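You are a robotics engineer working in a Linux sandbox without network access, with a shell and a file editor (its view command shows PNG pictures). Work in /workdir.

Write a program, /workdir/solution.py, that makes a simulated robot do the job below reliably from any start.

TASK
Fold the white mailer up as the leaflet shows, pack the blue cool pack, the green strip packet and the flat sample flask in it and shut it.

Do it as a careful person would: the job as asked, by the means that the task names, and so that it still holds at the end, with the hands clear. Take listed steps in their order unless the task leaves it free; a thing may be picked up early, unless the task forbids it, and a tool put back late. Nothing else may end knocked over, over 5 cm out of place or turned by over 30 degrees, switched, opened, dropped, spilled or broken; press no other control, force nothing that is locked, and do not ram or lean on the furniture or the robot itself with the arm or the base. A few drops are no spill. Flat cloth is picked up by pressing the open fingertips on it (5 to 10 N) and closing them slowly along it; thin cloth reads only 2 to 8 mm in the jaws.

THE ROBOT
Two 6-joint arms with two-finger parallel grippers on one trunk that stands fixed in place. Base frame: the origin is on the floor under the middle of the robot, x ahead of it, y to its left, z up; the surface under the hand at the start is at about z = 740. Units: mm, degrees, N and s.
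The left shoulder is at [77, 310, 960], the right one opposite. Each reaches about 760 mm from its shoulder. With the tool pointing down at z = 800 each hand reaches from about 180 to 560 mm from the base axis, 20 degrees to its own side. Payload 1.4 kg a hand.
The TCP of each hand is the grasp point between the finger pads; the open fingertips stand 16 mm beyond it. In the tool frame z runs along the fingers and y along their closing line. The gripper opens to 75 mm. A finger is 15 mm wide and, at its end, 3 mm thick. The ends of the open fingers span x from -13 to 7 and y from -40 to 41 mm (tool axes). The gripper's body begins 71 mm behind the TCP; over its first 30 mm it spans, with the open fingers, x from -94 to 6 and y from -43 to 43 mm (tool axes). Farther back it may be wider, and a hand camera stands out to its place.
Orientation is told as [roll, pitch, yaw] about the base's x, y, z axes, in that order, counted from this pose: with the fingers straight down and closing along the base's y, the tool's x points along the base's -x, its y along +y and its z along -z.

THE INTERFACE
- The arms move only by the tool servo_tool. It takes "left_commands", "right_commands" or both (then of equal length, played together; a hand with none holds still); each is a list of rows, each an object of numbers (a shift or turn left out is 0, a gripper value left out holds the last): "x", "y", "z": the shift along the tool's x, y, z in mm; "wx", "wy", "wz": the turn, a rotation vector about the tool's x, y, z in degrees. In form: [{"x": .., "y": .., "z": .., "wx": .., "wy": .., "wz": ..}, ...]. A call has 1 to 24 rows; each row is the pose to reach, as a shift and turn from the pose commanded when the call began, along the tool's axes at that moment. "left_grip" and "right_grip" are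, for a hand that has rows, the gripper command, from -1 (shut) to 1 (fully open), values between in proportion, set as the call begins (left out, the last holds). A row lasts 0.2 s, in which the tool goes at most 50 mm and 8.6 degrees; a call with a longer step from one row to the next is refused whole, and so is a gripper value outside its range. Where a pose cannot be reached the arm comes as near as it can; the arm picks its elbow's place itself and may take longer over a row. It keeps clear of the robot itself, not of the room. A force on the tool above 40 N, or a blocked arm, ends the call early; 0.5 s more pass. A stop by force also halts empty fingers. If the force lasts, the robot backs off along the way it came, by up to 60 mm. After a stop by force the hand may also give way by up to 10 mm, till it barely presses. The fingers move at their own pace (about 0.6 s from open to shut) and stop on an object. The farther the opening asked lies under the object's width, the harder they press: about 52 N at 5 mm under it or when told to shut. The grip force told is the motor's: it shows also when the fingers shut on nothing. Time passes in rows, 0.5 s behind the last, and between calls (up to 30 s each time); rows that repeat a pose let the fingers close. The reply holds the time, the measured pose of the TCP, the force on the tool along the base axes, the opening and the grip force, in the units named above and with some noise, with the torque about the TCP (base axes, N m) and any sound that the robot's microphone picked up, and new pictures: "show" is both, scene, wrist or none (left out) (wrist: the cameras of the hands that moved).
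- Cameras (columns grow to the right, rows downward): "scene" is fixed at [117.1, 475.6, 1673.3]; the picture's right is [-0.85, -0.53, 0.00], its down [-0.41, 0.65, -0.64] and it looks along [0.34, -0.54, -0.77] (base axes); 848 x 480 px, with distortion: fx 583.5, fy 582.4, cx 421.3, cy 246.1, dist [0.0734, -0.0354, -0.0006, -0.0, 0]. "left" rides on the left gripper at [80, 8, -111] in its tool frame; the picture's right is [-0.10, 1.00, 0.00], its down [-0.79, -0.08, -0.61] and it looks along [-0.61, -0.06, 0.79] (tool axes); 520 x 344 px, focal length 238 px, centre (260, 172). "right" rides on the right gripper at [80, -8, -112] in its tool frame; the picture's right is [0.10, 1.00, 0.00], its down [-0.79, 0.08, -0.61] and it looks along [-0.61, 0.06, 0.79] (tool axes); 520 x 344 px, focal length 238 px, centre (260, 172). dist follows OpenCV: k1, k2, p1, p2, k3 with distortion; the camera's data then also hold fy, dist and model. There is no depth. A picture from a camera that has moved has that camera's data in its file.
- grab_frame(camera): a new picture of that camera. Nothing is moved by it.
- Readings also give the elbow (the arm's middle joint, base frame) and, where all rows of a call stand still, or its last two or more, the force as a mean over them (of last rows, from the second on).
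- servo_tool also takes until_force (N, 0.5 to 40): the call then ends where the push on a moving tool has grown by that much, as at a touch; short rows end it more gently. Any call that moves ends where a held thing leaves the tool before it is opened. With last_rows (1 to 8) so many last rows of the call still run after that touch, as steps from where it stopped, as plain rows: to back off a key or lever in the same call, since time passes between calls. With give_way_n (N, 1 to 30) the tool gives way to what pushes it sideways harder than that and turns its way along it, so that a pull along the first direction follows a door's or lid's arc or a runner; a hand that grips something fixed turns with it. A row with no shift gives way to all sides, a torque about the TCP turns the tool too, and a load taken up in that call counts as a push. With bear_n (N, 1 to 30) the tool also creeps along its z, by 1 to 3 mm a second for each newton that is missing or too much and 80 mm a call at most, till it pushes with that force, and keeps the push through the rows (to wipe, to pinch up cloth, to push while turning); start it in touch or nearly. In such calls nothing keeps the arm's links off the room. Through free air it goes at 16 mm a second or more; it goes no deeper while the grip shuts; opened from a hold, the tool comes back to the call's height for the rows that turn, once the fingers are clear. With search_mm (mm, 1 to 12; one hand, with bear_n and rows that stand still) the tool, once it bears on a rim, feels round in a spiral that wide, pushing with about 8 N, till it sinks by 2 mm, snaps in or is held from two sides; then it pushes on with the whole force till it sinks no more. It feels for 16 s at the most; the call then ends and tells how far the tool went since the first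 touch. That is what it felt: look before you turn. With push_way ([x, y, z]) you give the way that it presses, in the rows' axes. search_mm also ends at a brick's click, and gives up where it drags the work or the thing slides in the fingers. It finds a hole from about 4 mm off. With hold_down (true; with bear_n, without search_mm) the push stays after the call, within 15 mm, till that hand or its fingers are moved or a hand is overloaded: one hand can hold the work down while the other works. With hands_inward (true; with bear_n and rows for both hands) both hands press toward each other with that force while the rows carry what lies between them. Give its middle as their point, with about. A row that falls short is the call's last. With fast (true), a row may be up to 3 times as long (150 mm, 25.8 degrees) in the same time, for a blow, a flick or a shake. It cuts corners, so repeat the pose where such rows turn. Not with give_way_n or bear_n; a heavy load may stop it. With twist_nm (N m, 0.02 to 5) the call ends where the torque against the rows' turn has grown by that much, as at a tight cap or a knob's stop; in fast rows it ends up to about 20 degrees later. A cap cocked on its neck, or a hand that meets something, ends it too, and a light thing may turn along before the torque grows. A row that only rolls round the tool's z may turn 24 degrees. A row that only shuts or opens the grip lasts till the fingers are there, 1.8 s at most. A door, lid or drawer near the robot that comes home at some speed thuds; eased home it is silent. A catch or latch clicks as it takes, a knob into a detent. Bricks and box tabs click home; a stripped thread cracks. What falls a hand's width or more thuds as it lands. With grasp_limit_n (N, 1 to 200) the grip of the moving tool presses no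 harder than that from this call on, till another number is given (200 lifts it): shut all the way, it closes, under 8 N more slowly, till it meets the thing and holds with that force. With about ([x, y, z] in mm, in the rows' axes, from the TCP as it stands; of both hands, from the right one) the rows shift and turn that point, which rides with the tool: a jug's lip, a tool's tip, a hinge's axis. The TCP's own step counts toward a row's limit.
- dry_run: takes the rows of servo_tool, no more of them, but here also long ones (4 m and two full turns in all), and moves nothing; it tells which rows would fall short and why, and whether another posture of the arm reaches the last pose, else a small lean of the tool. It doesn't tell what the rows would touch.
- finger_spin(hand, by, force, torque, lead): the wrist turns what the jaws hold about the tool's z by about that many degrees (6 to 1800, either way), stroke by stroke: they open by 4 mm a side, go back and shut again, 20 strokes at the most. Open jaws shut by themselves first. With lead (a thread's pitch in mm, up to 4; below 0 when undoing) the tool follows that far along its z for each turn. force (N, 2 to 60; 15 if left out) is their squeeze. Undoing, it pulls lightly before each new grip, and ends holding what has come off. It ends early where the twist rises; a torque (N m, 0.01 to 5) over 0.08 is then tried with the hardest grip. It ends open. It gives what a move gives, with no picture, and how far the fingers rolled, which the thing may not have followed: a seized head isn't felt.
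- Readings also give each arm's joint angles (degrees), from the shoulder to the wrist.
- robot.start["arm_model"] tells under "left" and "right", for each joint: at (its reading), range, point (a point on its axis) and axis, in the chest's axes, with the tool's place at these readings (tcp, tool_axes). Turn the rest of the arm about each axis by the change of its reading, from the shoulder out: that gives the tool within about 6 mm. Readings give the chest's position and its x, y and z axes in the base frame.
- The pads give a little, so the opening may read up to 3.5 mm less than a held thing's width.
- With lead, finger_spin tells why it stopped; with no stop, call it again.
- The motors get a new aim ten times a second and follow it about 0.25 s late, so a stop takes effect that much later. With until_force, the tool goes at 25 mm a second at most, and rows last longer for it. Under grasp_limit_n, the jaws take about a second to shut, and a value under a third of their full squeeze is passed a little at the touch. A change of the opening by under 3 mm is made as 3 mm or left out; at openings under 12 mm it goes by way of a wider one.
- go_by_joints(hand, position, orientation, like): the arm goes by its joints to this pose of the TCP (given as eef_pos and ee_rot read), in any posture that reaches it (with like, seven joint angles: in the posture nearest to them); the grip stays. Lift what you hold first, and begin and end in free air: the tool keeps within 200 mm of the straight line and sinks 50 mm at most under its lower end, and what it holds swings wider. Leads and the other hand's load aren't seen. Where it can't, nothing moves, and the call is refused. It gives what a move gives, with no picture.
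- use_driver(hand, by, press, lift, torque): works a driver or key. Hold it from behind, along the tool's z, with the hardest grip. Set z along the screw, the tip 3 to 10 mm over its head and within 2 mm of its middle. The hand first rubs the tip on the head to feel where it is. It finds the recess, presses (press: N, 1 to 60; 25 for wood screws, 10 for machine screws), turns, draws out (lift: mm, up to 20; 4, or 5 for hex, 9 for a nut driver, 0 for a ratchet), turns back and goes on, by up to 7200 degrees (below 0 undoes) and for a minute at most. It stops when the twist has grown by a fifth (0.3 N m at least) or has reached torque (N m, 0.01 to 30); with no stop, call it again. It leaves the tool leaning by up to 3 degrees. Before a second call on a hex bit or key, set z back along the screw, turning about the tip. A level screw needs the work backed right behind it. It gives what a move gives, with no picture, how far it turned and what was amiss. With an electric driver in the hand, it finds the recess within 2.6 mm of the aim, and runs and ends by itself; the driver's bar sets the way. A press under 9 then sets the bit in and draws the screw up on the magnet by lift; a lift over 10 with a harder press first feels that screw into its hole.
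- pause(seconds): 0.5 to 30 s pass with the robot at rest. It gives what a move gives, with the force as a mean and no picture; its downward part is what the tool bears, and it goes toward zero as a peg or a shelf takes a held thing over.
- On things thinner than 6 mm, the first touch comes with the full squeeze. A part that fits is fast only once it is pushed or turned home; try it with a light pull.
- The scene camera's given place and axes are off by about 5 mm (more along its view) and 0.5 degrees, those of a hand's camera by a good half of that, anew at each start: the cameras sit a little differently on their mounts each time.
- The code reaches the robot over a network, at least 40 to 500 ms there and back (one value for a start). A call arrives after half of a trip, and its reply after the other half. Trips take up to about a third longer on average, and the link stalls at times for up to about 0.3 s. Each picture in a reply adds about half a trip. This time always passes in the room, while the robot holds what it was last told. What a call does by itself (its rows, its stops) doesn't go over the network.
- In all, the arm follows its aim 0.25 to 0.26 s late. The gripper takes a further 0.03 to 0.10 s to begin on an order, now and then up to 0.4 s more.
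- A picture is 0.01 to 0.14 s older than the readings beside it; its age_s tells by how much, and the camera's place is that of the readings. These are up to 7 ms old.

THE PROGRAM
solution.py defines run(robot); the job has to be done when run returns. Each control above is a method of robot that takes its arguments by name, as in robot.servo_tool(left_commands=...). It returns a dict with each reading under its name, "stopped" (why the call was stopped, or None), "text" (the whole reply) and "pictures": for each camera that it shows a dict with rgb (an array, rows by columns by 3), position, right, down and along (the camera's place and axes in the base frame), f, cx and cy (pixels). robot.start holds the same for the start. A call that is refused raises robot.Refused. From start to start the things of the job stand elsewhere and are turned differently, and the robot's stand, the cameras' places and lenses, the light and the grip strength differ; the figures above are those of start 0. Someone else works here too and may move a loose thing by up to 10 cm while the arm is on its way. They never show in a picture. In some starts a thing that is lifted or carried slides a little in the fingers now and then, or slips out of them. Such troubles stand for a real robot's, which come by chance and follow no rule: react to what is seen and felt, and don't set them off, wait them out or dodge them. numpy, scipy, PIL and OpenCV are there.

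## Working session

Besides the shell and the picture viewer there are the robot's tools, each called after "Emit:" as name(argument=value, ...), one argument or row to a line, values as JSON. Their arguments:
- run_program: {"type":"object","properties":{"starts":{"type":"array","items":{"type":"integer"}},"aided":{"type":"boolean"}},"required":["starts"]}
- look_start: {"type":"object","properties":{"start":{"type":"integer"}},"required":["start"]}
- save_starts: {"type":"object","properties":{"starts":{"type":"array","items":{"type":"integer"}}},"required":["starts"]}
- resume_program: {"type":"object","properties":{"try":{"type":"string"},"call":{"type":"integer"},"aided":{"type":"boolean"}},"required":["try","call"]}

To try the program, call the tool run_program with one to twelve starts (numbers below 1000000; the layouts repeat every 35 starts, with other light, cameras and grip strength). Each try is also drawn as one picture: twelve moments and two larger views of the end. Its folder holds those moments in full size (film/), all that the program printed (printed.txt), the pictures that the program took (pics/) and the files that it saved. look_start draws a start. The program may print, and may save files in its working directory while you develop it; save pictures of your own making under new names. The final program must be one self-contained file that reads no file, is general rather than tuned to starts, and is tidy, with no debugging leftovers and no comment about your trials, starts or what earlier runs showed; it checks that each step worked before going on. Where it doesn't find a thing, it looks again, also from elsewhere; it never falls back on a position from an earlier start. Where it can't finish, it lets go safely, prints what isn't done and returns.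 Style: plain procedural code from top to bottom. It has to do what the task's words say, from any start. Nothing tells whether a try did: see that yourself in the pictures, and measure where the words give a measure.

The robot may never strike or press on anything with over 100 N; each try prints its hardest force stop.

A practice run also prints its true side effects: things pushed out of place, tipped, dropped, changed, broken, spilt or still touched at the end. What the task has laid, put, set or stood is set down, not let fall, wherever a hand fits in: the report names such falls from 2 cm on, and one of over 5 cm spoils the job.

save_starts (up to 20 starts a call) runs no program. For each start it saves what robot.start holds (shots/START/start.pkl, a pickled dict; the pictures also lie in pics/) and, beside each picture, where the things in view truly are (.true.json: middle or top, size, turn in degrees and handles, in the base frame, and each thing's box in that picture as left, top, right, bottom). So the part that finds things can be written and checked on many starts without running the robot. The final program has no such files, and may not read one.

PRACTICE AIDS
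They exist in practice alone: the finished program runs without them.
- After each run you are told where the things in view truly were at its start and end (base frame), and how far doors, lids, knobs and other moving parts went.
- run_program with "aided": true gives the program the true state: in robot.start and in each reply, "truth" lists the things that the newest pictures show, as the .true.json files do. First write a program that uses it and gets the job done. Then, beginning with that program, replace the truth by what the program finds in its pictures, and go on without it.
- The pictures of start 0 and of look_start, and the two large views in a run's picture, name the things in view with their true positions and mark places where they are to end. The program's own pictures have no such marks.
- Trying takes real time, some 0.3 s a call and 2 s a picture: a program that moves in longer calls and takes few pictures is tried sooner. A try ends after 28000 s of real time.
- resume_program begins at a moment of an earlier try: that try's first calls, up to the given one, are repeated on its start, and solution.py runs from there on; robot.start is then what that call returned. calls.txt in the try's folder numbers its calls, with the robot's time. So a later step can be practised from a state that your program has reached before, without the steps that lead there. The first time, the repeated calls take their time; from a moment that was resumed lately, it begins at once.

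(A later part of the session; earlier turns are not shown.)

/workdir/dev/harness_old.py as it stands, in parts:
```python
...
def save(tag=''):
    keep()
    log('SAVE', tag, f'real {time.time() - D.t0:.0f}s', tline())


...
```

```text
truly, parts that move: white mailer front wall turns from 90 (shut) to 0 (open) degrees: 0 at the start, 0 to 145.3 on the way, 89.2 at the end; white mailer right front ear turns from 90 (shut) to 0 (open) degrees: -0 at the start, -20.2 to 172 on the way, 89.5 at the end; white mailer left front ear turns from 90 (shut) to 0 (open) degrees: -0 at the start, -20.2 to 172 on the way, 89.5 at the end; white mailer right outer wall turns from 90 (shut) to 0 (open) degrees: -0 at the start, -0 to 90.4 on the way, 89.6 at the end; white mailer left outer wall turns from 90 (shut) to 0 (open) degrees: -0 at the start, -0 to 90.9 on the way, 89.6 at the end; white mailer right wall top turns from 90 (shut) to 0 (open) degrees: 0 at the start, -0.1 to 99 on the way, 84.7 at the end; white mailer left wall top turns from 90 (shut) to 0 (open) degrees: 0 at the start, 0 to 98.2 on the way, 84.2 at the end; white mailer back wall turns from 90 (shut) to 0 (open) degrees: -0 at the start, -0.2 to 140.8 on the way, 91.2 at the end
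The mailer is folded, packed and shut.

start 148: the program ran to its end; ended at 659 s after 453 calls; force stops 0; side effects: none; picture: runs/076_start148/film.png
truly, at the start (base frame, mm): white mailer middle [343.0, 58.0, 741.0], turned -116.0 degrees; blue cool pack middle [480.0, 454.0, 748.0], turned -20.0 degrees; white mailer inside top [346.0, 56.0, 743.0], turned -116.0 degrees; green strip packet middle [303.0, 295.0, 748.0], turned -115.0 degrees; flat sample flask middle [331.0, -315.0, 750.0], turned -95.0 degrees; white mailer right outer wall middle [285.0, -59.0, 741.0], turned to -0.0 degrees (shut 90.0, open 0.0); white mailer right front ear middle [215.0, -11.0, 741.0], turned to -0.0 degrees (shut 90.0, open 0.0); white mailer right wall top middle [270.0, -90.0, 741.0], turned to 0.0 degrees (shut 90.0, open 0.0); white mailer left front ear middle [320.0, 202.0, 741.0], turned to -0.0 degrees (shut 90.0, open 0.0); white mailer right inner wall middle [254.0, -121.0, 741.0], turned to 0.0 degrees (shut 90.0, open 0.0); white mailer right back ear middle [365.0, -86.0, 741.0], turned to 0.0 degrees (shut 90.0, open 0.0); white mailer front wall middle [266.0, 96.0, 741.0], turned to 0.0 degrees (shut 90.0, open 0.0); white mailer left wall top middle [416.0, 206.0, 741.0], turned to 0.0 degrees (shut 90.0, open 0.0); white mailer left inner wall middle [431.0, 236.0, 741.0], turned to 0.0 degrees (shut 90.0, open 0.0); white mailer left outer wall middle [400.0, 174.0, 741.0], turned to -0.0 degrees (shut 90.0, open 0.0); white mailer back wall middle [419.0, 20.0, 741.0], turned to -0.0 degrees (shut 90.0, open 0.0)
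truly, at the end (base frame, mm): white mailer right wall top middle [396.0, -88.0, 805.0], turned to 85.4 degrees (shut 90.0, open 0.0); white mailer left wall top middle [383.0, 102.0, 805.0], turned to 85.0 degrees (shut 90.0, open 0.0); white mailer right lid wing middle [396.0, -78.0, 779.0], turned to 94.2 degrees (shut 90.0, open 0.0); white mailer right outer wall middle [396.0, -91.0, 773.0], turned to 89.6 degrees (shut 90.0, open 0.0); white mailer right inner wall middle [395.0, -84.0, 774.0], turned to 94.0 degrees (shut 90.0, open 0.0); white mailer left lid wing middle [384.0, 92.0, 779.0], turned to 94.9 degrees (shut 90.0, open 0.0); white mailer left outer wall middle [382.0, 106.0, 773.0], turned to 89.6 degrees (shut 90.0, open 0.0); white mailer left inner wall middle [383.0, 99.0, 774.0], turned to 94.3 degrees (shut 90.0, open 0.0); white mailer lid middle [389.0, 7.0, 802.0], turned to 91.4 degrees (shut 90.0, open 0.0); white mailer front wall middle [335.0, 4.0, 773.0], turned to 89.2 degrees (shut 90.0, open 0.0); white mailer tuck flap middle [338.0, 4.0, 772.0], turned to 88.2 degrees (shut 90.0, open 0.0); white mailer back wall middle [442.0, 11.0, 773.0], turned to 91.1 degrees (shut 90.0, open 0.0)
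truly, parts that move: white mailer right outer wall turns from 90 (shut) to 0 (open) degrees: -0 at the start, -0 to 90.5 on the way, 89.6 at the end; white mailer right front ear turns from 90 (shut) to 0 (open) degrees: -0 at the start, -22.8 to 172 on the way, 89.5 at the end; white mailer right wall top turns from 90 (shut) to 0 (open) degrees: 0 at the start, -0.1 to 98 on the way, 85.4 at the end; white mailer left front ear turns from 90 (shut) to 0 (open) degrees: -0 at the start, -22.8 to 172 on the way, 89.5 at the end; white mailer right inner wall turns from 90 (shut) to 0 (open) degrees: 0 at the start, 0 to 108.7 on the way, 94 at the end; white mailer right back ear turns from 90 (shut) to 0 (open) degrees: 0 at the start, -1 to 172 on the way, 89.5 at the end; white mailer front wall turns from 90 (shut) to 0 (open) degrees: 0 at the start, 0 to 146.2 on the way, 89.2 at the end; white mailer left wall top turns from 90 (shut) to 0 (open) degrees: 0 at the start, -0.1 to 94.6 on the way, 85 at the end
The mailer is folded, packed and shut.

start 149: the program ran to its end; ended at 682 s after 433 calls; force stops 0; side effects: none; picture: runs/076_start149/film.png
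truly, at the start (base frame, mm): white mailer middle [402.0, 106.0, 741.0], turned -114.0 degrees; blue cool pack middle [536.0, 377.0, 748.0], turned -99.0 degrees; white mailer inside top [406.0, 104.0, 743.0], turned -114.0 degrees; green strip packet middle [647.0, 204.0, 748.0], turned -1.0 degrees; flat sample flask middle [475.0, -175.0, 750.0], turned -46.0 degrees; white mailer right inner wall middle [323.0, -77.0, 741.0], turned to 0.0 degrees (shut 90.0, open 0.0); white mailer right wall top middle [336.0, -46.0, 741.0], turned to 0.0 degrees (shut 90.0, open 0.0); white mailer right outer wall middle [350.0, -14.0, 741.0], turned to -0.0 degrees (shut 90.0, open 0.0); white mailer left front ear middle [372.0, 248.0, 741.0], turned to -0.0 degrees (shut 90.0, open 0.0); white mailer right back ear middle [432.0, -37.0, 741.0], turned to 0.0 degrees (shut 90.0, open 0.0); white mailer right front ear middle [278.0, 30.0, 741.0], turned to -0.0 degrees (shut 90.0, open 0.0); white mailer left inner wall middle [482.0, 288.0, 741.0], turned to 0.0 degrees (shut 90.0, open 0.0); white mailer left wall top middle [468.0, 257.0, 741.0], turned to 0.0 degrees (shut 90.0, open 0.0); white mailer left outer wall middle [454.0, 225.0, 741.0], turned to -0.0 degrees (shut 90.0, open 0.0); white mailer right lid wing middle [514.0, -63.0, 741.0], turned to 0.0 degrees (shut 90.0, open 0.0); white mailer front wall middle [324.0, 140.0, 741.0], turned to 0.0 degrees (shut 90.0, open 0.0)
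truly, at the end (base frame, mm): white mailer left wall top middle [394.0, 85.0, 804.0], turned to 91.1 degrees (shut 90.0, open 0.0); white mailer right wall top middle [397.0, -106.0, 805.0], turned to 81.8 degrees (shut 90.0, open 0.0); white mailer left lid wing middle [395.0, 75.0, 779.0], turned to 94.5 degrees (shut 90.0, open 0.0); white mailer left outer wall middle [394.0, 88.0, 773.0], turned to 89.6 degrees (shut 90.0, open 0.0); white mailer left inner wall middle [394.0, 81.0, 773.0], turned to 88.2 degrees (shut 90.0, open 0.0); white mailer right lid wing middle [398.0, -95.0, 779.0], turned to 94.5 degrees (shut 90.0, open 0.0); white mailer right outer wall middle [397.0, -109.0, 773.0], turned to 89.6 degrees (shut 90.0, open 0.0); white mailer right inner wall middle [397.0, -102.0, 775.0], turned to 97.5 degrees (shut 90.0, open 0.0); white mailer lid middle [395.0, -10.0, 802.0], turned to 91.3 degrees (shut 90.0, open 0.0); white mailer front wall middle [341.0, -11.0, 773.0], turned to 89.2 degrees (shut 90.0, open 0.0); white mailer tuck flap middle [344.0, -11.0, 772.0], turned to 88.2 degrees (shut 90.0, open 0.0); white mailer back wall middle [448.0, -9.0, 773.0], turned to 91.2 degrees (shut 90.0, open 0.0)
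truly, parts that move: white mailer right inner wall turns from 90 (shut) to 0 (open) degrees: 0 at the start, 0 to 106.3 on the way, 97.5 at the end; white mailer right wall top turns from 90 (shut) to 0 (open) degrees: 0 at the start, -0.1 to 98.8 on the way, 81.8 at the end; white mailer right outer wall turns from 90 (shut) to 0 (open) degrees: -0 at the start, -0 to 90.4 on the way, 89.6 at the end; white mailer left front ear turns from 90 (shut) to 0 (open) degrees: -0 at the start, -20.5 to 172 on the way, 89.5 at the end; white mailer right back ear turns from 90 (shut) to 0 (open) degrees: 0 at the start, -1 to 172 on the way, 89.5 at the end; white mailer right front ear turns from 90 (shut) to 0 (open) degrees: -0 at the start, -20.5 to 172 on the way, 89.5 at the end; white mailer left inner wall turns from 90 (shut) to 0 (open) degrees: 0 at the start, 0 to 109.1 on the way, 88.2 at the end; white mailer left wall top turns from 90 (shut) to 0 (open) degrees: 0 at the start, -0.1 to 97 on the way, 91.1 at the end
The mailer is folded, packed and shut.

start 151: the program ran to its end; ended at 699 s after 427 calls; force stops 0; side effects: none; picture: runs/076_start151/film.png
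truly, at the start (base frame, mm): white mailer middle [504.0, -131.0, 741.0], turned -35.0 degrees; blue cool pack middle [454.0, 190.0, 748.0], turned 109.0 degrees; white mailer inside top [507.0, -128.0, 743.0], turned -35.0 degrees; green strip packet middle [575.0, 226.0, 748.0], turned 23.0 degrees; flat sample flask middle [396.0, -358.0, 750.0], turned -68.0 degrees; white mailer left front ear middle [359.0, -133.0, 741.0], turned to -0.0 degrees (shut 90.0, open 0.0); white mailer front wall middle [456.0, -201.0, 741.0], turned to 0.0 degrees (shut 90.0, open 0.0); white mailer left outer wall middle [397.0, -57.0, 741.0], turned to -0.0 degrees (shut 90.0, open 0.0); white mailer left wall top middle [369.0, -38.0, 741.0], turned to -0.0 degrees (shut 90.0, open 0.0); white mailer left inner wall middle [341.0, -18.0, 741.0], turned to 0.0 degrees (shut 90.0, open 0.0); white mailer right front ear middle [554.0, -268.0, 741.0], turned to -0.0 degrees (shut 90.0, open 0.0); white mailer left back ear middle [454.0, 5.0, 741.0], turned to 0.0 degrees (shut 90.0, open 0.0); white mailer back wall middle [553.0, -61.0, 741.0], turned to -0.0 degrees (shut 90.0, open 0.0); white mailer right outer wall middle [611.0, -205.0, 741.0], turned to -0.0 degrees (shut 90.0, open 0.0); white mailer right wall top middle [640.0, -225.0, 741.0], turned to 0.0 degrees (shut 90.0, open 0.0); white mailer right back ear middle [650.0, -129.0, 741.0], turned to 0.0 degrees (shut 90.0, open 0.0)
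truly, at the end (base frame, mm): white mailer left wall top middle [391.0, 88.0, 805.0], turned to 88.1 degrees (shut 90.0, open 0.0); white mailer right wall top middle [384.0, -102.0, 805.0], turned to 85.0 degrees (shut 90.0, open 0.0); white mailer left lid wing middle [392.0, 78.0, 779.0], turned to 95.3 degrees (shut 90.0, open 0.0); white mailer left outer wall middle [391.0, 91.0, 773.0], turned to 89.6 degrees (shut 90.0, open 0.0); white mailer left inner wall middle [391.0, 84.0, 774.0], turned to 91.2 degrees (shut 90.0, open 0.0); white mailer right lid wing middle [386.0, -92.0, 779.0], turned to 94.6 degrees (shut 90.0, open 0.0); white mailer right outer wall middle [384.0, -106.0, 773.0], turned to 89.6 degrees (shut 90.0, open 0.0); white mailer right inner wall middle [384.0, -98.0, 774.0], turned to 94.3 degrees (shut 90.0, open 0.0); white mailer lid middle [388.0, -7.0, 802.0], turned to 91.4 degrees (shut 90.0, open 0.0); white mailer front wall middle [333.0, -5.0, 773.0], turned to 89.2 degrees (shut 90.0, open 0.0); white mailer tuck flap middle [336.0, -5.0, 772.0], turned to 88.2 degrees (shut 90.0, open 0.0); white mailer back wall middle [441.0, -9.0, 773.0], turned to 91.2 degrees (shut 90.0, open 0.0)
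truly, parts that move: white mailer left front ear turns from 90 (shut) to 0 (open) degrees: -0 at the start, -18.3 to 172 on the way, 89.5 at the end; white mailer front wall turns from 90 (shut) to 0 (open) degrees: 0 at the start, 0 to 144.5 on the way, 89.2 at the end; white mailer left outer wall turns from 90 (shut) to 0 (open) degrees: -0 at the start, -0 to 91.3 on the way, 89.6 at the end; white mailer left wall top turns from 90 (shut) to 0 (open) degrees: -0 at the start, -0 to 97.1 on the way, 88.1 at the end; white mailer left inner wall turns from 90 (shut) to 0 (open) degrees: 0 at the start, 0 to 110.1 on the way, 91.2 at the end; white mailer right front ear turns from 90 (shut) to 0 (open) degrees: -0 at the start, -18.3 to 172 on the way, 89.5 at the end; white mailer left back ear turns from 90 (shut) to 0 (open) degrees: 0 at the start, -10.1 to 170.4 on the way, 89.7 at the end; white mailer back wall turns from 90 (shut) to 0 (open) degrees: -0 at the start, -0.3 to 141 on the way, 91.2 at the end
The mailer is folded, packed and shut.

start 152: the program ran to its end; ended at 762 s after 444 calls; force stops 0; side effects: none; picture: runs/076_start152/film.png
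truly, at the start (base frame, mm): white mailer middle [353.0, -3.0, 741.0], turned -74.0 degrees; blue cool pack middle [326.0, 355.0, 748.0], turned -172.0 degrees; white mailer inside top [357.0, -2.0, 743.0], turned -74.0 degrees; green strip packet middle [515.0, 226.0, 748.0], turned -27.0 degrees; flat sample flask middle [291.0, -236.0, 750.0], turned -113.0 degrees; white mailer front wall middle [271.0, -26.0, 741.0], turned to 0.0 degrees (shut 90.0, open 0.0); white mailer right front ear middle [305.0, -140.0, 741.0], turned to -0.0 degrees (shut 90.0, open 0.0); white mailer left front ear middle [240.0, 88.0, 741.0], turned to -0.0 degrees (shut 90.0, open 0.0); white mailer right outer wall middle [389.0, -128.0, 741.0], turned to -0.0 degrees (shut 90.0, open 0.0); white mailer left inner wall middle [298.0, 188.0, 741.0], turned to 0.0 degrees (shut 90.0, open 0.0); white mailer left wall top middle [308.0, 156.0, 741.0], turned to 0.0 degrees (shut 90.0, open 0.0); white mailer right wall top middle [398.0, -161.0, 741.0], turned to 0.0 degrees (shut 90.0, open 0.0); white mailer left outer wall middle [317.0, 122.0, 741.0], turned to -0.0 degrees (shut 90.0, open 0.0); white mailer back wall middle [435.0, 21.0, 741.0], turned to -0.0 degrees (shut 90.0, open 0.0); white mailer left back ear middle [401.0, 134.0, 741.0], turned to 0.0 degrees (shut 90.0, open 0.0); white mailer right inner wall middle [408.0, -194.0, 741.0], turned to 0.0 degrees (shut 90.0, open 0.0)
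truly, at the end (base frame, mm): white mailer left wall top middle [397.0, 93.0, 805.0], turned to 84.7 degrees (shut 90.0, open 0.0); white mailer right wall top middle [394.0, -97.0, 805.0], turned to 83.1 degrees (shut 90.0, open 0.0); white mailer left lid wing middle [398.0, 83.0, 779.0], turned to 95.5 degrees (shut 90.0, open 0.0); white mailer left outer wall middle [397.0, 97.0, 773.0], turned to 89.6 degrees (shut 90.0, open 0.0); white mailer left inner wall middle [397.0, 89.0, 774.0], turned to 94.7 degrees (shut 90.0, open 0.0); white mailer right lid wing middle [395.0, -86.0, 779.0], turned to 97.1 degrees (shut 90.0, open 0.0); white mailer right outer wall middle [394.0, -100.0, 773.0], turned to 89.6 degrees (shut 90.0, open 0.0); white mailer right inner wall middle [394.0, -93.0, 774.0], turned to 96.2 degrees (shut 90.0, open 0.0); white mailer lid middle [396.0, -2.0, 802.0], turned to 91.4 degrees (shut 90.0, open 0.0); white mailer front wall middle [341.0, -1.0, 773.0], turned to 89.2 degrees (shut 90.0, open 0.0); white mailer tuck flap middle [344.0, -1.0, 772.0], turned to 88.2 degrees (shut 90.0, open 0.0); white mailer back wall middle [449.0, -3.0, 773.0], turned to 91.1 degrees (shut 90.0, open 0.0); leaflet middle [758.0, -29.0, 873.0], turned -97.0 degrees
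truly, parts that move: white mailer front wall turns from 90 (shut) to 0 (open) degrees: 0 at the start, 0 to 145.7 on the way, 89.2 at the end; white mailer right front ear turns from 90 (shut) to 0 (open) degrees: -0 at the start, -21.4 to 172 on the way, 89.5 at the end; white mailer left front ear turns from 90 (shut) to 0 (open) degrees: -0 at the start, -21.4 to 172 on the way, 89.6 at the end; white mailer right outer wall turns from 90 (shut) to 0 (open) degrees: -0 at the start, -0 to 90.5 on the way, 89.6 at the end; white mailer left inner wall turns from 90 (shut) to 0 (open) degrees: 0 at the start, 0 to 110.2 on the way, 94.7 at the end; white mailer left wall top turns from 90 (shut) to 0 (open) degrees: 0 at the start, 0 to 98.2 on the way, 84.7 at the end; white mailer right wall top turns from 90 (shut) to 0 (open) degrees: 0 at the start, -0.1 to 99 on the way, 83.1 at the end; white mailer left outer wall turns from 90 (shut) to 0 (open) degrees: -0 at the start, -0 to 90.8 on the way, 89.6 at the end
Could not pack the cool pack: stopped in row 6 (left hand): the held thing left the tool; the commanded pose is now the measured one
The mailer is folded, packed and shut.

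start 153: the program ran to its end; ended at 652 s after 418 calls; force stops 0; side effects: none; picture: runs/076_start153/film.png
truly, at the start (base frame, mm): white mailer middle [416.0, 67.0, 741.0], turned -119.0 degrees; blue cool pack middle [559.0, 408.0, 748.0], turned 104.0 degrees; white mailer inside top [419.0, 65.0, 743.0], turned -119.0 degrees; green strip packet middle [389.0, 290.0, 748.0], turned -141.0 degrees; flat sample flask middle [624.0, -252.0, 750.0], turned -162.0 degrees; white mailer right inner wall middle [319.0, -107.0, 741.0], turned to 0.0 degrees (shut 90.0, open 0.0); white mailer right wall top middle [335.0, -77.0, 741.0], turned to 0.0 degrees (shut 90.0, open 0.0); white mailer right outer wall middle [352.0, -46.0, 741.0], turned to -0.0 degrees (shut 90.0, open 0.0); white mailer right front ear middle [284.0, 4.0, 741.0], turned to -0.0 degrees (shut 90.0, open 0.0); white mailer right back ear middle [431.0, -77.0, 741.0], turned to 0.0 degrees (shut 90.0, open 0.0); white mailer right lid wing middle [510.0, -112.0, 741.0], turned to 0.0 degrees (shut 90.0, open 0.0); white mailer front wall middle [341.0, 109.0, 741.0], turned to 0.0 degrees (shut 90.0, open 0.0); white mailer back wall middle [490.0, 25.0, 741.0], turned to -0.0 degrees (shut 90.0, open 0.0); white mailer left front ear middle [400.0, 212.0, 741.0], turned to -0.0 degrees (shut 90.0, open 0.0); white mailer lid middle [564.0, -15.0, 741.0], turned to -0.0 degrees (shut 90.0, open 0.0); white mailer left outer wall middle [479.0, 181.0, 741.0], turned to -0.0 degrees (shut 90.0, open 0.0)
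truly, at the end (base frame, mm): white mailer left wall top middle [397.0, 115.0, 804.0], turned to 90.6 degrees (shut 90.0, open 0.0); white mailer right wall top middle [403.0, -75.0, 805.0], turned to 83.7 degrees (shut 90.0, open 0.0); white mailer left lid wing middle [398.0, 105.0, 779.0], turned to 95.3 degrees (shut 90.0, open 0.0); white mailer left outer wall middle [397.0, 118.0, 773.0], turned to 89.6 degrees (shut 90.0, open 0.0); white mailer left inner wall middle [397.0, 111.0, 773.0], turned to 88.7 degrees (shut 90.0, open 0.0); white mailer right lid wing middle [404.0, -65.0, 779.0], turned to 94.2 degrees (shut 90.0, open 0.0); white mailer right outer wall middle [403.0, -79.0, 773.0], turned to 89.6 degrees (shut 90.0, open 0.0); white mailer right inner wall middle [403.0, -71.0, 774.0], turned to 95.6 degrees (shut 90.0, open 0.0); white mailer lid middle [400.0, 20.0, 802.0], turned to 91.4 degrees (shut 90.0, open 0.0); white mailer front wall middle [345.0, 18.0, 773.0], turned to 89.2 degrees (shut 90.0, open 0.0); white mailer tuck flap middle [348.0, 18.0, 772.0], turned to 88.2 degrees (shut 90.0, open 0.0); white mailer back wall middle [453.0, 22.0, 773.0], turned to 91.2 degrees (shut 90.0, open 0.0)
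truly, parts that move: white mailer right inner wall turns from 90 (shut) to 0 (open) degrees: 0 at the start, 0 to 110.2 on the way, 95.6 at the end; white mailer right wall top turns from 90 (shut) to 0 (open) degrees: 0 at the start, -0.1 to 98.2 on the way, 83.7 at the end; white mailer right outer wall turns from 90 (shut) to 0 (open) degrees: -0 at the start, -0 to 90.4 on the way, 89.6 at the end; white mailer right front ear turns from 90 (shut) to 0 (open) degrees: -0 at the start, -21.6 to 172 on the way, 89.5 at the end; white mailer right back ear turns from 90 (shut) to 0 (open) degrees: 0 at the start, -1 to 172 on the way, 89.5 at the end; white mailer right lid wing turns from 90 (shut) to 0 (open) degrees: 0 at the start, 0 to 172 on the way, 94.2 at the end; white mailer front wall turns from 90 (shut) to 0 (open) degrees: 0 at the start, 0 to 145.8 on the way, 89.2 at the end; white mailer back wall turns from 90 (shut) to 0 (open) degrees: -0 at the start, -0.3 to 140.9 on the way, 91.2 at the end
The mailer is folded, packed and shut.

start 156: the program ran to its end; ended at 740 s after 416 calls; force stops 1, the hardest at 41 N; side effects: none; picture: runs/076_start156/film.png
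truly, at the start (base frame, mm): white mailer middle [430.0, 62.0, 741.0], turned -73.0 degrees; blue cool pack middle [516.0, 318.0, 748.0], turned 86.0 degrees; white mailer inside top [434.0, 63.0, 743.0], turned -73.0 degrees; green strip packet middle [663.0, 276.0, 748.0], turned -154.0 degrees; flat sample flask middle [430.0, -237.0, 750.0], turned 130.0 degrees; white mailer left inner wall middle [371.0, 252.0, 741.0], turned to 0.0 degrees (shut 90.0, open 0.0); white mailer right front ear middle [386.0, -77.0, 741.0], turned to -0.0 degrees (shut 90.0, open 0.0); white mailer left wall top middle [381.0, 219.0, 741.0], turned to 0.0 degrees (shut 90.0, open 0.0); white mailer left front ear middle [315.0, 150.0, 741.0], turned to -0.0 degrees (shut 90.0, open 0.0); white mailer left outer wall middle [391.0, 186.0, 741.0], turned to -0.0 degrees (shut 90.0, open 0.0); white mailer front wall middle [349.0, 36.0, 741.0], turned to 0.0 degrees (shut 90.0, open 0.0); white mailer right outer wall middle [470.0, -62.0, 741.0], turned to -0.0 degrees (shut 90.0, open 0.0); white mailer right wall top middle [480.0, -95.0, 741.0], turned to 0.0 degrees (shut 90.0, open 0.0); white mailer left back ear middle [475.0, 201.0, 741.0], turned to 0.0 degrees (shut 90.0, open 0.0); white mailer right inner wall middle [490.0, -128.0, 741.0], turned to 0.0 degrees (shut 90.0, open 0.0); white mailer right back ear middle [546.0, -26.0, 741.0], turned to 0.0 degrees (shut 90.0, open 0.0)
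truly, at the end (base frame, mm): white mailer right wall top middle [407.0, -81.0, 805.0], turned to 85.0 degrees (shut 90.0, open 0.0); white mailer left wall top middle [392.0, 109.0, 804.0], turned to 92.8 degrees (shut 90.0, open 0.0); white mailer right lid wing middle [407.0, -72.0, 779.0], turned to 93.4 degrees (shut 90.0, open 0.0); white mailer right outer wall middle [407.0, -84.0, 773.0], turned to 89.6 degrees (shut 90.0, open 0.0); white mailer left lid wing middle [394.0, 98.0, 779.0], turned to 95.7 degrees (shut 90.0, open 0.0); white mailer right inner wall middle [406.0, -77.0, 774.0], turned to 94.3 degrees (shut 90.0, open 0.0); white mailer left outer wall middle [392.0, 112.0, 773.0], turned to 89.6 degrees (shut 90.0, open 0.0); white mailer left inner wall middle [393.0, 105.0, 773.0], turned to 86.6 degrees (shut 90.0, open 0.0); white mailer lid middle [400.0, 14.0, 802.0], turned to 91.3 degrees (shut 90.0, open 0.0); white mailer front wall middle [345.0, 10.0, 773.0], turned to 89.2 degrees (shut 90.0, open 0.0); white mailer tuck flap middle [348.0, 10.0, 772.0], turned to 88.2 degrees (shut 90.0, open 0.0); white mailer back wall middle [453.0, 18.0, 773.0], turned to 91.2 degrees (shut 90.0, open 0.0)
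truly, parts that move: white mailer left inner wall turns from 90 (shut) to 0 (open) degrees: 0 at the start, 0 to 109.8 on the way, 86.6 at the end; white mailer right front ear turns from 90 (shut) to 0 (open) degrees: -0 at the start, -20.7 to 172 on the way, 89.5 at the end; white mailer left wall top turns from 90 (shut) to 0 (open) degrees: 0 at the start, -0.1 to 97.6 on the way, 92.8 at the end; white mailer left front ear turns from 90 (shut) to 0 (open) degrees: -0 at the start, -20.7 to 172 on the way, 89.6 at the end; white mailer left outer wall turns from 90 (shut) to 0 (open) degrees: -0 at the start, -0 to 91.4 on the way, 89.6 at the end; white mailer front wall turns from 90 (shut) to 0 (open) degrees: 0 at the start, 0 to 145.5 on the way, 89.2 at the end; white mailer right outer wall turns from 90 (shut) to 0 (open) degrees: -0 at the start, -0.1 to 90.5 on the way, 89.6 at the end; white mailer right wall top turns from 90 (shut) to 0 (open) degrees: 0 at the start, -0.1 to 98.1 on the way, 85 at the end
The mailer is folded, packed and shut.

start 158: the program ran to its end; ended at 679 s after 429 calls; force stops 0; side effects: none; picture: runs/076_start158/film.png
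truly, at the start (base frame, mm): white mailer middle [434.0, 48.0, 741.0], turned -110.0 degrees; blue cool pack middle [429.0, 306.0, 748.0], turned -122.0 degrees; white mailer inside top [438.0, 47.0, 743.0], turned -110.0 degrees; green strip packet middle [690.0, 268.0, 748.0], turned -68.0 degrees; flat sample flask middle [636.0, -213.0, 750.0], turned -96.0 degrees; white mailer right front ear middle [314.0, -35.0, 741.0], turned to -0.0 degrees (shut 90.0, open 0.0); white mailer right wall top middle [377.0, -107.0, 741.0], turned to 0.0 degrees (shut 90.0, open 0.0); white mailer right outer wall middle [389.0, -74.0, 741.0], turned to -0.0 degrees (shut 90.0, open 0.0); white mailer right inner wall middle [366.0, -139.0, 741.0], turned to 0.0 degrees (shut 90.0, open 0.0); white mailer right back ear middle [472.0, -92.0, 741.0], turned to 0.0 degrees (shut 90.0, open 0.0); white mailer front wall middle [354.0, 77.0, 741.0], turned to 0.0 degrees (shut 90.0, open 0.0); white mailer back wall middle [514.0, 19.0, 741.0], turned to -0.0 degrees (shut 90.0, open 0.0); white mailer right lid wing middle [556.0, -113.0, 741.0], turned to 0.0 degrees (shut 90.0, open 0.0); white mailer left front ear middle [395.0, 189.0, 741.0], turned to -0.0 degrees (shut 90.0, open 0.0); white mailer lid middle [593.0, -10.0, 741.0], turned to -0.0 degrees (shut 90.0, open 0.0); white mailer left outer wall middle [478.0, 170.0, 741.0], turned to -0.0 degrees (shut 90.0, open 0.0)
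truly, at the end (base frame, mm): white mailer left wall top middle [374.0, 105.0, 805.0], turned to 88.2 degrees (shut 90.0, open 0.0); white mailer right wall top middle [386.0, -86.0, 805.0], turned to 85.4 degrees (shut 90.0, open 0.0); white mailer left lid wing middle [376.0, 94.0, 779.0], turned to 95.1 degrees (shut 90.0, open 0.0); white mailer left outer wall middle [374.0, 108.0, 773.0], turned to 89.6 degrees (shut 90.0, open 0.0); white mailer left inner wall middle [374.0, 101.0, 774.0], turned to 91.1 degrees (shut 90.0, open 0.0); white mailer right lid wing middle [387.0, -75.0, 779.0], turned to 95.3 degrees (shut 90.0, open 0.0); white mailer right outer wall middle [387.0, -89.0, 773.0], turned to 89.6 degrees (shut 90.0, open 0.0); white mailer right inner wall middle [386.0, -82.0, 774.0], turned to 94.0 degrees (shut 90.0, open 0.0); white mailer lid middle [381.0, 10.0, 802.0], turned to 91.4 degrees (shut 90.0, open 0.0); white mailer front wall middle [326.0, 6.0, 773.0], turned to 89.2 degrees (shut 90.0, open 0.0); white mailer tuck flap middle [329.0, 6.0, 772.0], turned to 88.2 degrees (shut 90.0, open 0.0); white mailer back wall middle [434.0, 13.0, 773.0], turned to 91.1 degrees (shut 90.0, open 0.0)
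truly, parts that move: white mailer right front ear turns from 90 (shut) to 0 (open) degrees: -0 at the start, -20.3 to 172 on the way, 89.5 at the end; white mailer right wall top turns from 90 (shut) to 0 (open) degrees: 0 at the start, -0.1 to 98.8 on the way, 85.4 at the end; white mailer right outer wall turns from 90 (shut) to 0 (open) degrees: -0 at the start, -0 to 90.5 on the way, 89.6 at the end; white mailer right inner wall turns from 90 (shut) to 0 (open) degrees: 0 at the start, 0 to 108.9 on the way, 94 at the end; white mailer right back ear turns from 90 (shut) to 0 (open) degrees: 0 at the start, -1.1 to 172 on the way, 89.5 at the end; white mailer front wall turns from 90 (shut) to 0 (open) degrees: 0 at the start, 0 to 145.3 on the way, 89.2 at the end; white mailer back wall turns from 90 (shut) to 0 (open) degrees: -0 at the start, -0.2 to 141 on the way, 91.1 at the end; white mailer right lid wing turns from 90 (shut) to 0 (open) degrees: 0 at the start, 0 to 172 on the way, 95.3 at the end
The mailer is folded, packed and shut.

start 161: the program ran to its end; ended at 620 s after 412 calls; force stops 1, the hardest at 40 N; side effects: none; picture: runs/076_start161/film.png
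truly, at the start (base frame, mm): white mailer middle [365.0, -31.0, 741.0], turned -84.0 degrees; blue cool pack middle [347.0, 325.0, 748.0], turned 82.0 degrees; white mailer inside top [369.0, -31.0, 743.0], turned -84.0 degrees; green strip packet middle [449.0, 249.0, 748.0], turned -41.0 degrees; flat sample flask middle [422.0, -344.0, 750.0], turned -16.0 degrees; white mailer left wall top middle [348.0, 133.0, 741.0], turned to 0.0 degrees (shut 90.0, open 0.0); white mailer left outer wall middle [351.0, 98.0, 741.0], turned to -0.0 degrees (shut 90.0, open 0.0); white mailer left inner wall middle [344.0, 167.0, 741.0], turned to 0.0 degrees (shut 90.0, open 0.0); white mailer left front ear middle [269.0, 78.0, 741.0], turned to -0.0 degrees (shut 90.0, open 0.0); white mailer left back ear middle [436.0, 96.0, 741.0], turned to 0.0 degrees (shut 90.0, open 0.0); white mailer front wall middle [280.0, -40.0, 741.0], turned to -0.0 degrees (shut 90.0, open 0.0); white mailer right front ear middle [294.0, -158.0, 741.0], turned to -0.0 degrees (shut 90.0, open 0.0); white mailer right outer wall middle [378.0, -161.0, 741.0], turned to -0.0 degrees (shut 90.0, open 0.0); white mailer back wall middle [450.0, -22.0, 741.0], turned to -0.0 degrees (shut 90.0, open 0.0); white mailer right wall top middle [382.0, -195.0, 741.0], turned to 0.0 degrees (shut 90.0, open 0.0); white mailer left lid wing middle [522.0, 96.0, 741.0], turned to 0.0 degrees (shut 90.0, open 0.0)
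truly, at the end (base frame, mm): white mailer left wall top middle [372.0, 92.0, 804.0], turned to 92.1 degrees (shut 90.0, open 0.0); white mailer right wall top middle [383.0, -98.0, 805.0], turned to 83.8 degrees (shut 90.0, open 0.0); white mailer left lid wing middle [374.0, 82.0, 779.0], turned to 95.0 degrees (shut 90.0, open 0.0); white mailer left outer wall middle [372.0, 96.0, 773.0], turned to 89.6 degrees (shut 90.0, open 0.0); white mailer left inner wall middle [372.0, 88.0, 773.0], turned to 87.3 degrees (shut 90.0, open 0.0); white mailer right lid wing middle [383.0, -88.0, 779.0], turned to 93.9 degrees (shut 90.0, open 0.0); white mailer right outer wall middle [383.0, -101.0, 773.0], turned to 89.6 degrees (shut 90.0, open 0.0); white mailer right inner wall middle [383.0, -94.0, 774.0], turned to 95.5 degrees (shut 90.0, open 0.0); white mailer lid middle [378.0, -3.0, 802.0], turned to 91.3 degrees (shut 90.0, open 0.0); white mailer front wall middle [323.0, -6.0, 773.0], turned to 89.2 degrees (shut 90.0, open 0.0); white mailer tuck flap middle [326.0, -6.0, 772.0], turned to 88.2 degrees (shut 90.0, open 0.0); white mailer back wall middle [431.0, 0.0, 773.0], turned to 91.2 degrees (shut 90.0, open 0.0)
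truly, parts that move: white mailer left wall top turns from 90 (shut) to 0 (open) degrees: 0 at the start, -0.2 to 94.2 on the way, 92.1 at the end; white mailer left outer wall turns from 90 (shut) to 0 (open) degrees: -0 at the start, -0 to 91.3 on the way, 89.6 at the end; white mailer left inner wall turns from 90 (shut) to 0 (open) degrees: 0 at the start, 0 to 111 on the way, 87.3 at the end; white mailer left front ear turns from 90 (shut) to 0 (open) degrees: -0 at the start, -19 to 172 on the way, 89.5 at the end; white mailer left back ear turns from 90 (shut) to 0 (open) degrees: 0 at the start, -10.5 to 169.1 on the way, 89.7 at the end; white mailer front wall turns from 90 (shut) to 0 (open) degrees: -0 at the start, -0 to 144.8 on the way, 89.2 at the end; white mailer right front ear turns from 90 (shut) to 0 (open) degrees: -0 at the start, -19 to 172 on the way, 89.5 at the end; white mailer right outer wall turns from 90 (shut) to 0 (open) degrees: -0 at the start, -0 to 90.4 on the way, 89.6 at the end
The mailer is folded, packed and shut.

start 162: the program ran to its end; ended at 706 s after 442 calls; force stops 0; side effects: none; picture: runs/076_start162/film.png
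truly, at the start (base frame, mm): white mailer middle [511.0, 34.0, 741.0], turned 151.0 degrees; blue cool pack middle [467.0, 399.0, 748.0], turned 70.0 degrees; white mailer inside top [509.0, 30.0, 743.0], turned 151.0 degrees; green strip packet middle [549.0, 344.0, 748.0], turned -100.0 degrees; flat sample flask middle [399.0, -317.0, 750.0], turned -169.0 degrees; white mailer right inner wall middle [336.0, 129.0, 741.0], turned to 0.0 degrees (shut 90.0, open 0.0); white mailer right front ear middle [447.0, 165.0, 741.0], turned to -0.0 degrees (shut 90.0, open 0.0); white mailer right wall top middle [366.0, 113.0, 741.0], turned to 0.0 degrees (shut 90.0, open 0.0); white mailer right outer wall middle [397.0, 96.0, 741.0], turned to -0.0 degrees (shut 90.0, open 0.0); white mailer right lid wing middle [333.0, -62.0, 741.0], turned to 0.0 degrees (shut 90.0, open 0.0); white mailer right back ear middle [366.0, 17.0, 741.0], turned to 0.0 degrees (shut 90.0, open 0.0); white mailer tuck flap middle [391.0, -185.0, 741.0], turned to -0.0 degrees (shut 90.0, open 0.0); white mailer lid middle [430.0, -115.0, 741.0], turned to -0.0 degrees (shut 90.0, open 0.0); white mailer front wall middle [552.0, 109.0, 741.0], turned to 0.0 degrees (shut 90.0, open 0.0); white mailer back wall middle [470.0, -41.0, 741.0], turned to -0.0 degrees (shut 90.0, open 0.0); white mailer left lid wing middle [527.0, -168.0, 741.0], turned to 0.0 degrees (shut 90.0, open 0.0)
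truly, at the end (base frame, mm): white mailer left wall top middle [380.0, 109.0, 805.0], turned to 84.9 degrees (shut 90.0, open 0.0); white mailer right wall top middle [399.0, -81.0, 805.0], turned to 84.8 degrees (shut 90.0, open 0.0); white mailer left lid wing middle [382.0, 98.0, 779.0], turned to 95.5 degrees (shut 90.0, open 0.0); white mailer left outer wall middle [379.0, 112.0, 773.0], turned to 89.6 degrees (shut 90.0, open 0.0); white mailer left inner wall middle [380.0, 105.0, 774.0], turned to 94.4 degrees (shut 90.0, open 0.0); white mailer right lid wing middle [399.0, -71.0, 779.0], turned to 94.3 degrees (shut 90.0, open 0.0); white mailer right outer wall middle [400.0, -84.0, 773.0], turned to 89.6 degrees (shut 90.0, open 0.0); white mailer right inner wall middle [399.0, -77.0, 774.0], turned to 94.6 degrees (shut 90.0, open 0.0); white mailer lid middle [390.0, 14.0, 802.0], turned to 91.3 degrees (shut 90.0, open 0.0); white mailer front wall middle [335.0, 8.0, 773.0], turned to 89.2 degrees (shut 90.0, open 0.0); white mailer tuck flap middle [338.0, 9.0, 772.0], turned to 88.3 degrees (shut 90.0, open 0.0); white mailer back wall middle [443.0, 20.0, 773.0], turned to 91.2 degrees (shut 90.0, open 0.0)
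truly, parts that move: white mailer right inner wall turns from 90 (shut) to 0 (open) degrees: 0 at the start, 0 to 110.4 on the way, 94.6 at the end; white mailer right front ear turns from 90 (shut) to 0 (open) degrees: -0 at the start, -20.9 to 172 on the way, 89.5 at the end; white mailer right wall top turns from 90 (shut) to 0 (open) degrees: 0 at the start, -0.1 to 98.6 on the way, 84.8 at the end; white mailer right outer wall turns from 90 (shut) to 0 (open) degrees: -0 at the start, -0.1 to 90.4 on the way, 89.6 at the end; white mailer right lid wing turns from 90 (shut) to 0 (open) degrees: 0 at the start, 0 to 172 on the way, 94.3 at the end; white mailer right back ear turns from 90 (shut) to 0 (open) degrees: 0 at the start, -1 to 172 on the way, 89.5 at the end; white mailer tuck flap turns from 90 (shut) to 0 (open) degrees: -0 at the start, -1.2 to 121.1 on the way, 88.3 at the end; white mailer lid turns from 90 (shut) to 0 (open) degrees: -0 at the start, -8.1 to 91.4 on the way, 91.3 at the end
The mailer is folded, packed and shut.
```

View /workdir/runs/076_start152/film.png

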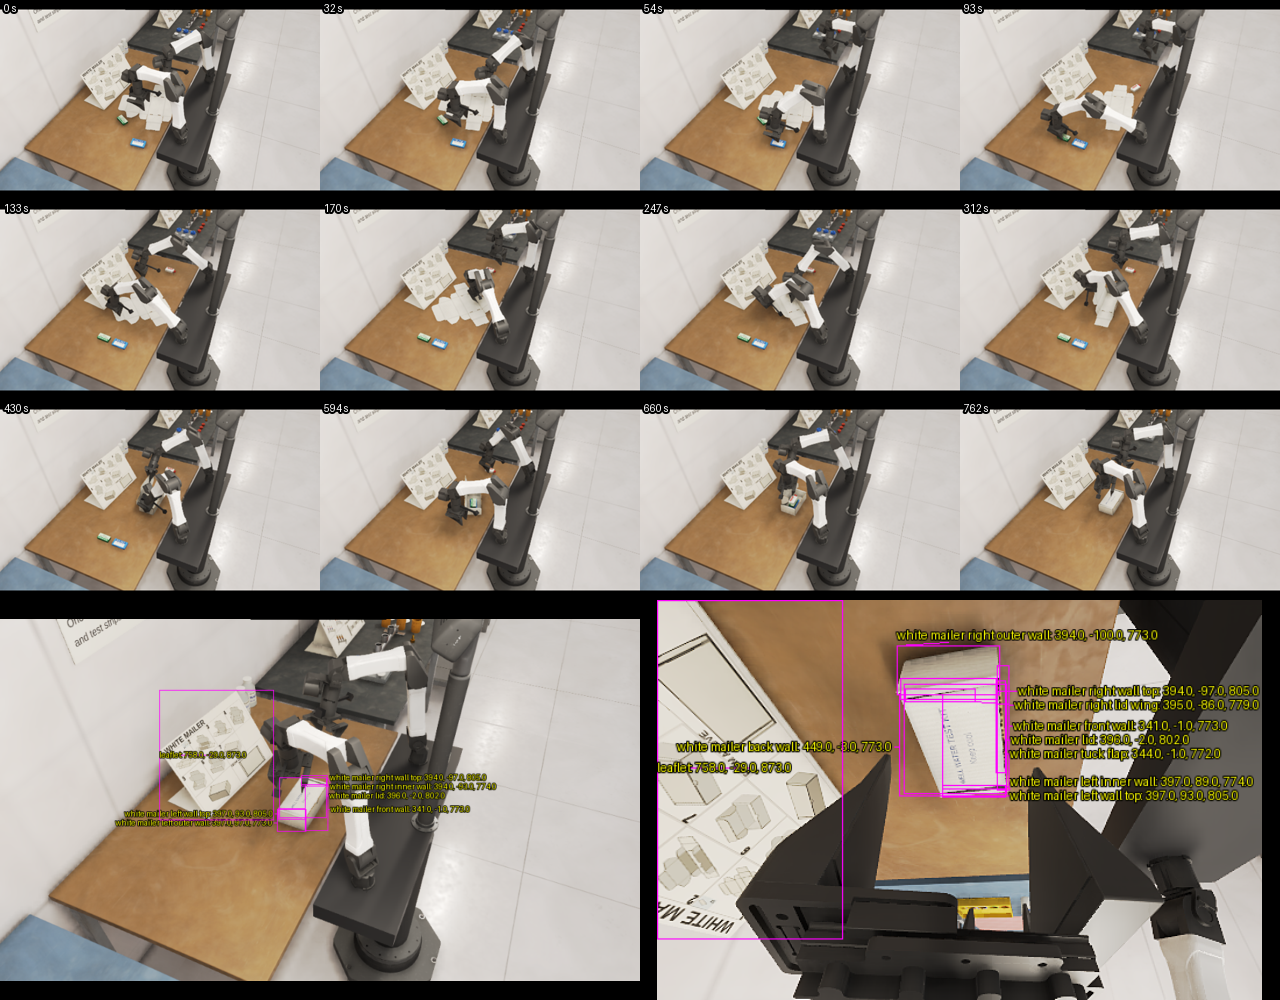

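View /workdir/runs/076_start156/film.png

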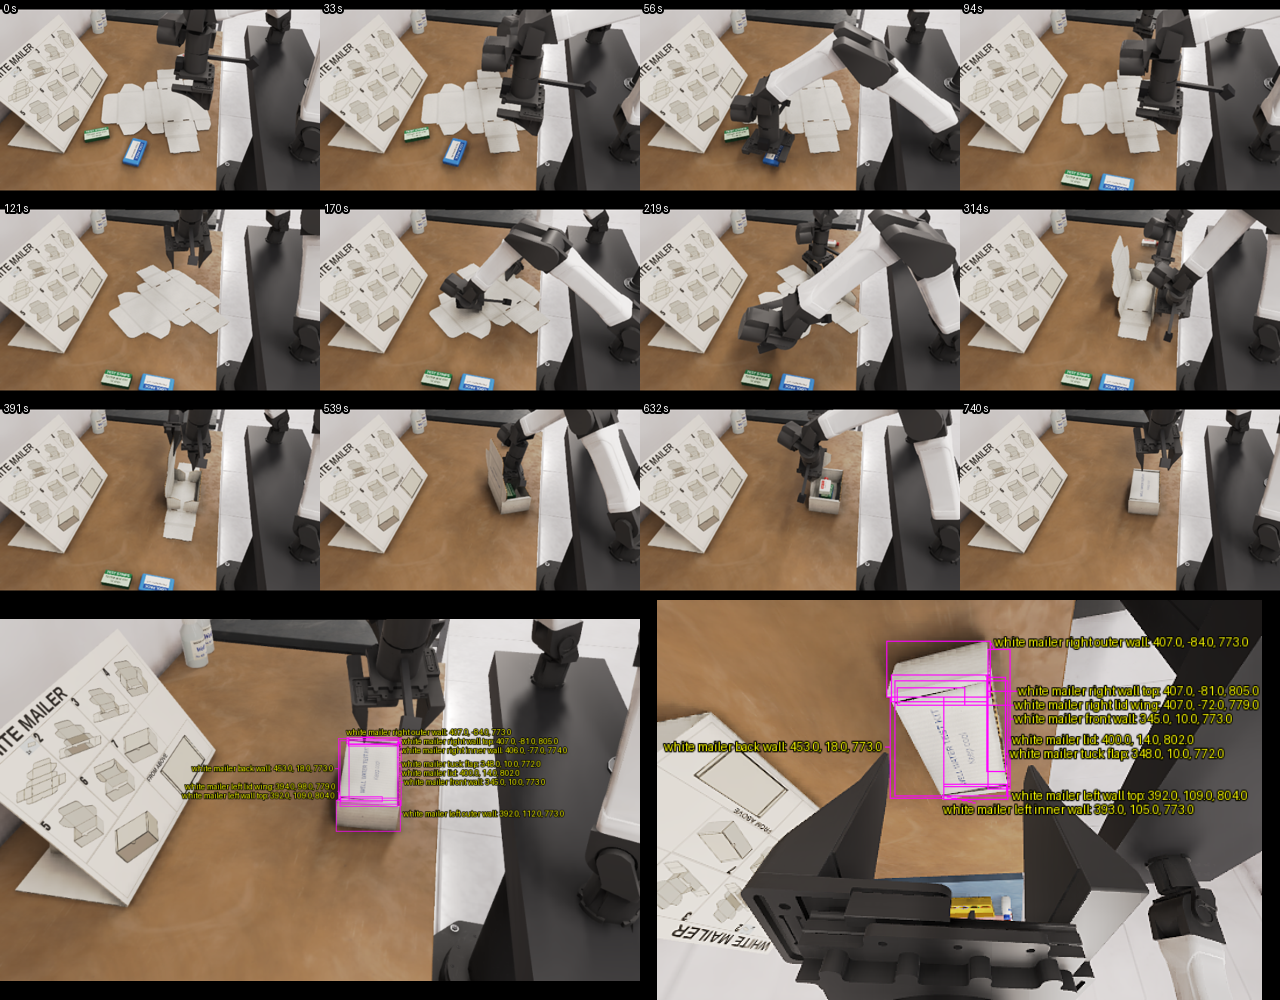

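```bash
cd /workdir; ls runs/076_start152 runs/076_start152/film; ls runs/076_start152/pics | tail -40 | tr '\n' ' '; grep -n "stop" runs/076_start156/calls.txt runs/076_start161/calls.txt | head
```

```text
runs/076_start152:
calls.txt
film
film.png
pics
printed.txt
solution.py

runs/076_start152/film:
00_0s.png
01_32s.png
02_54s.png
03_93s.png
04_133s.png
05_170s.png
06_247s.png
07_312s.png
08_430s.png
09_594s.png
10_660s.png
11_762s.png
378_left.json 378_left.png 381_left.json 381_left.png 389_left.json 389_left.png 391_left.json 391_left.png 395_left.json 395_left.png 403_left.json 403_left.png 406_right.json 406_right.png 409_right.json 409_right.png 418_right.json 418_right.png 420_left.json 420_left.png 425_right.json 425_right.png 439_right.json 439_right.png 444_left.json 444_left.png 458_left.json 458_left.png 471_left.json 471_left.png 472_right.json 472_right.png 488_left.json 488_left.png 489_right.json 489_right.png 495_left.json 495_left.png 496_right.json 496_right.png 
```

```bash
cd /workdir/dev; cat > inbox.py <<'E'
# montage: for each try of a run, the look into the box after packing, and the last look
import sys,glob,re
from PIL import Image, ImageDraw
ds=sorted(glob.glob(f'/workdir/runs/{sys.argv[1]}_start*'),key=lambda d:int(d.split('start')[1]))
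W,H=260,230
im=Image.new('RGB',(W*6,H*4))
for k,d in enumerate(ds):
    ps=sorted(glob.glob(d+'/pics/*_right.png'))
    for j,p in enumerate((ps[-5],ps[-1])):
        t=Image.open(p).convert('RGB').crop((130,10,390,240)); ImageDraw.Draw(t).text((3,3),d.split('start')[1],fill=(255,0,0))
        im.paste(t,((k%3*2+j)*W,k//3*H))
im.save('/workdir/dev/z.png')
E
python inbox.py 076
```

```text
(no output)
```

View /workdir/dev/z.png

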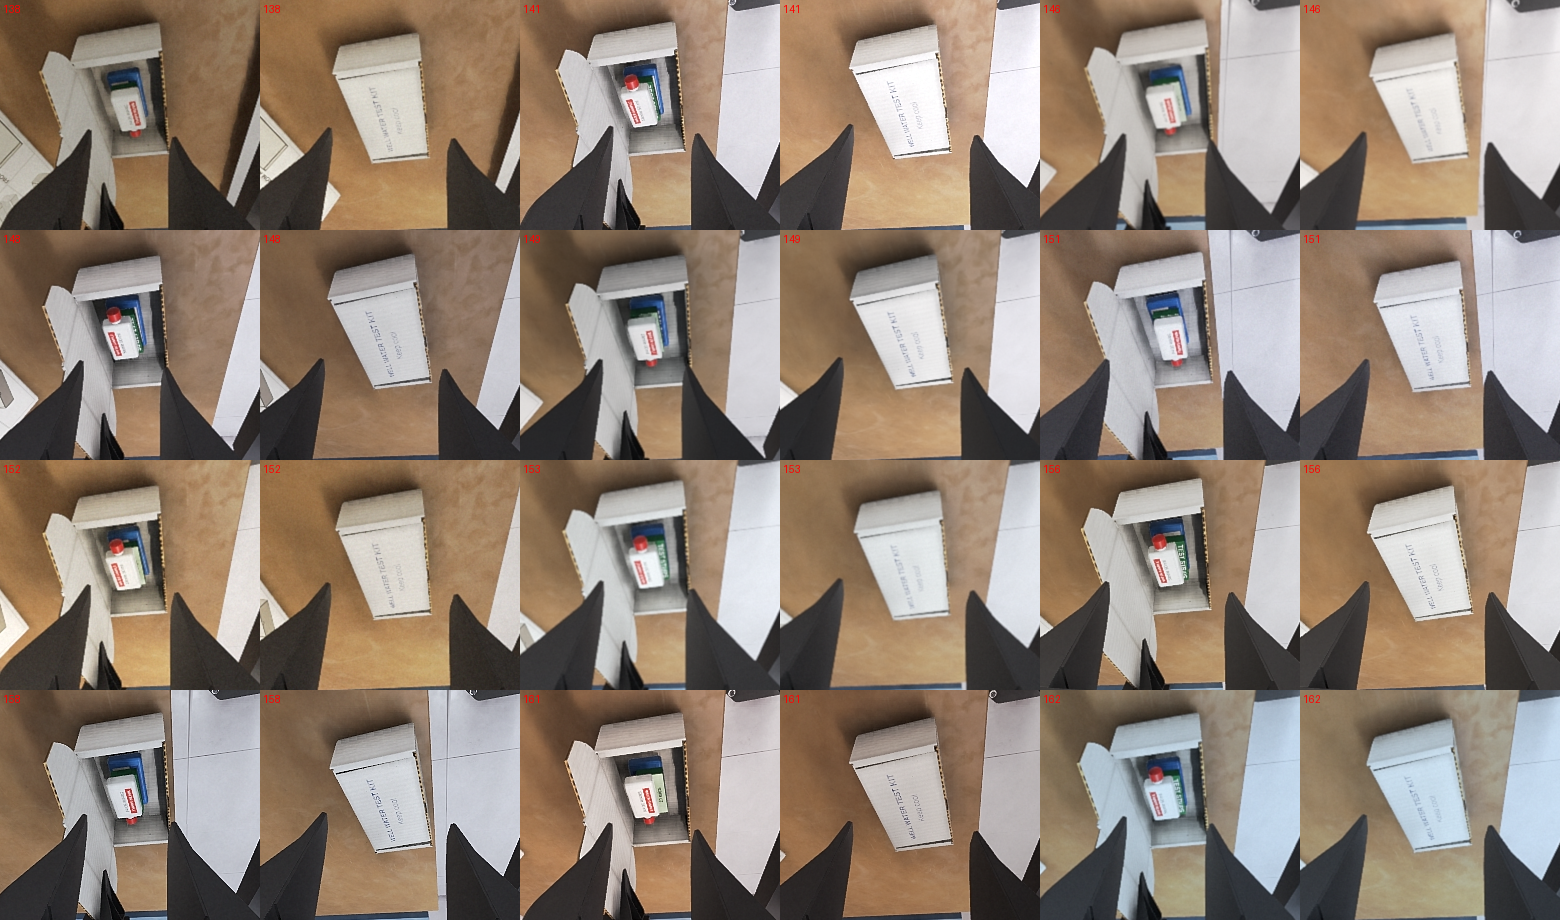

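```bash
python -c "
import random
random.seed(5)
done={33,1,6,8,9,11,12,13,16,18,21,22}
r=[l+35*random.randrange(30,28000) for l in range(35) if l not in done]
print(r[::2],[x%35 for x in r[::2]]); print(r[1::2],[x%35 for x in r[1::2]])"
```

```text
[715435, 851763, 913015, 966150, 748840, 34319, 535068, 286675, 60542, 130894, 539031, 437744] [0, 3, 5, 10, 15, 19, 23, 25, 27, 29, 31, 34]
[294002, 412234, 792897, 849604, 608947, 964830, 890984, 745351, 180943, 427450, 283847] [2, 4, 7, 14, 17, 20, 24, 26, 28, 30, 32]
```

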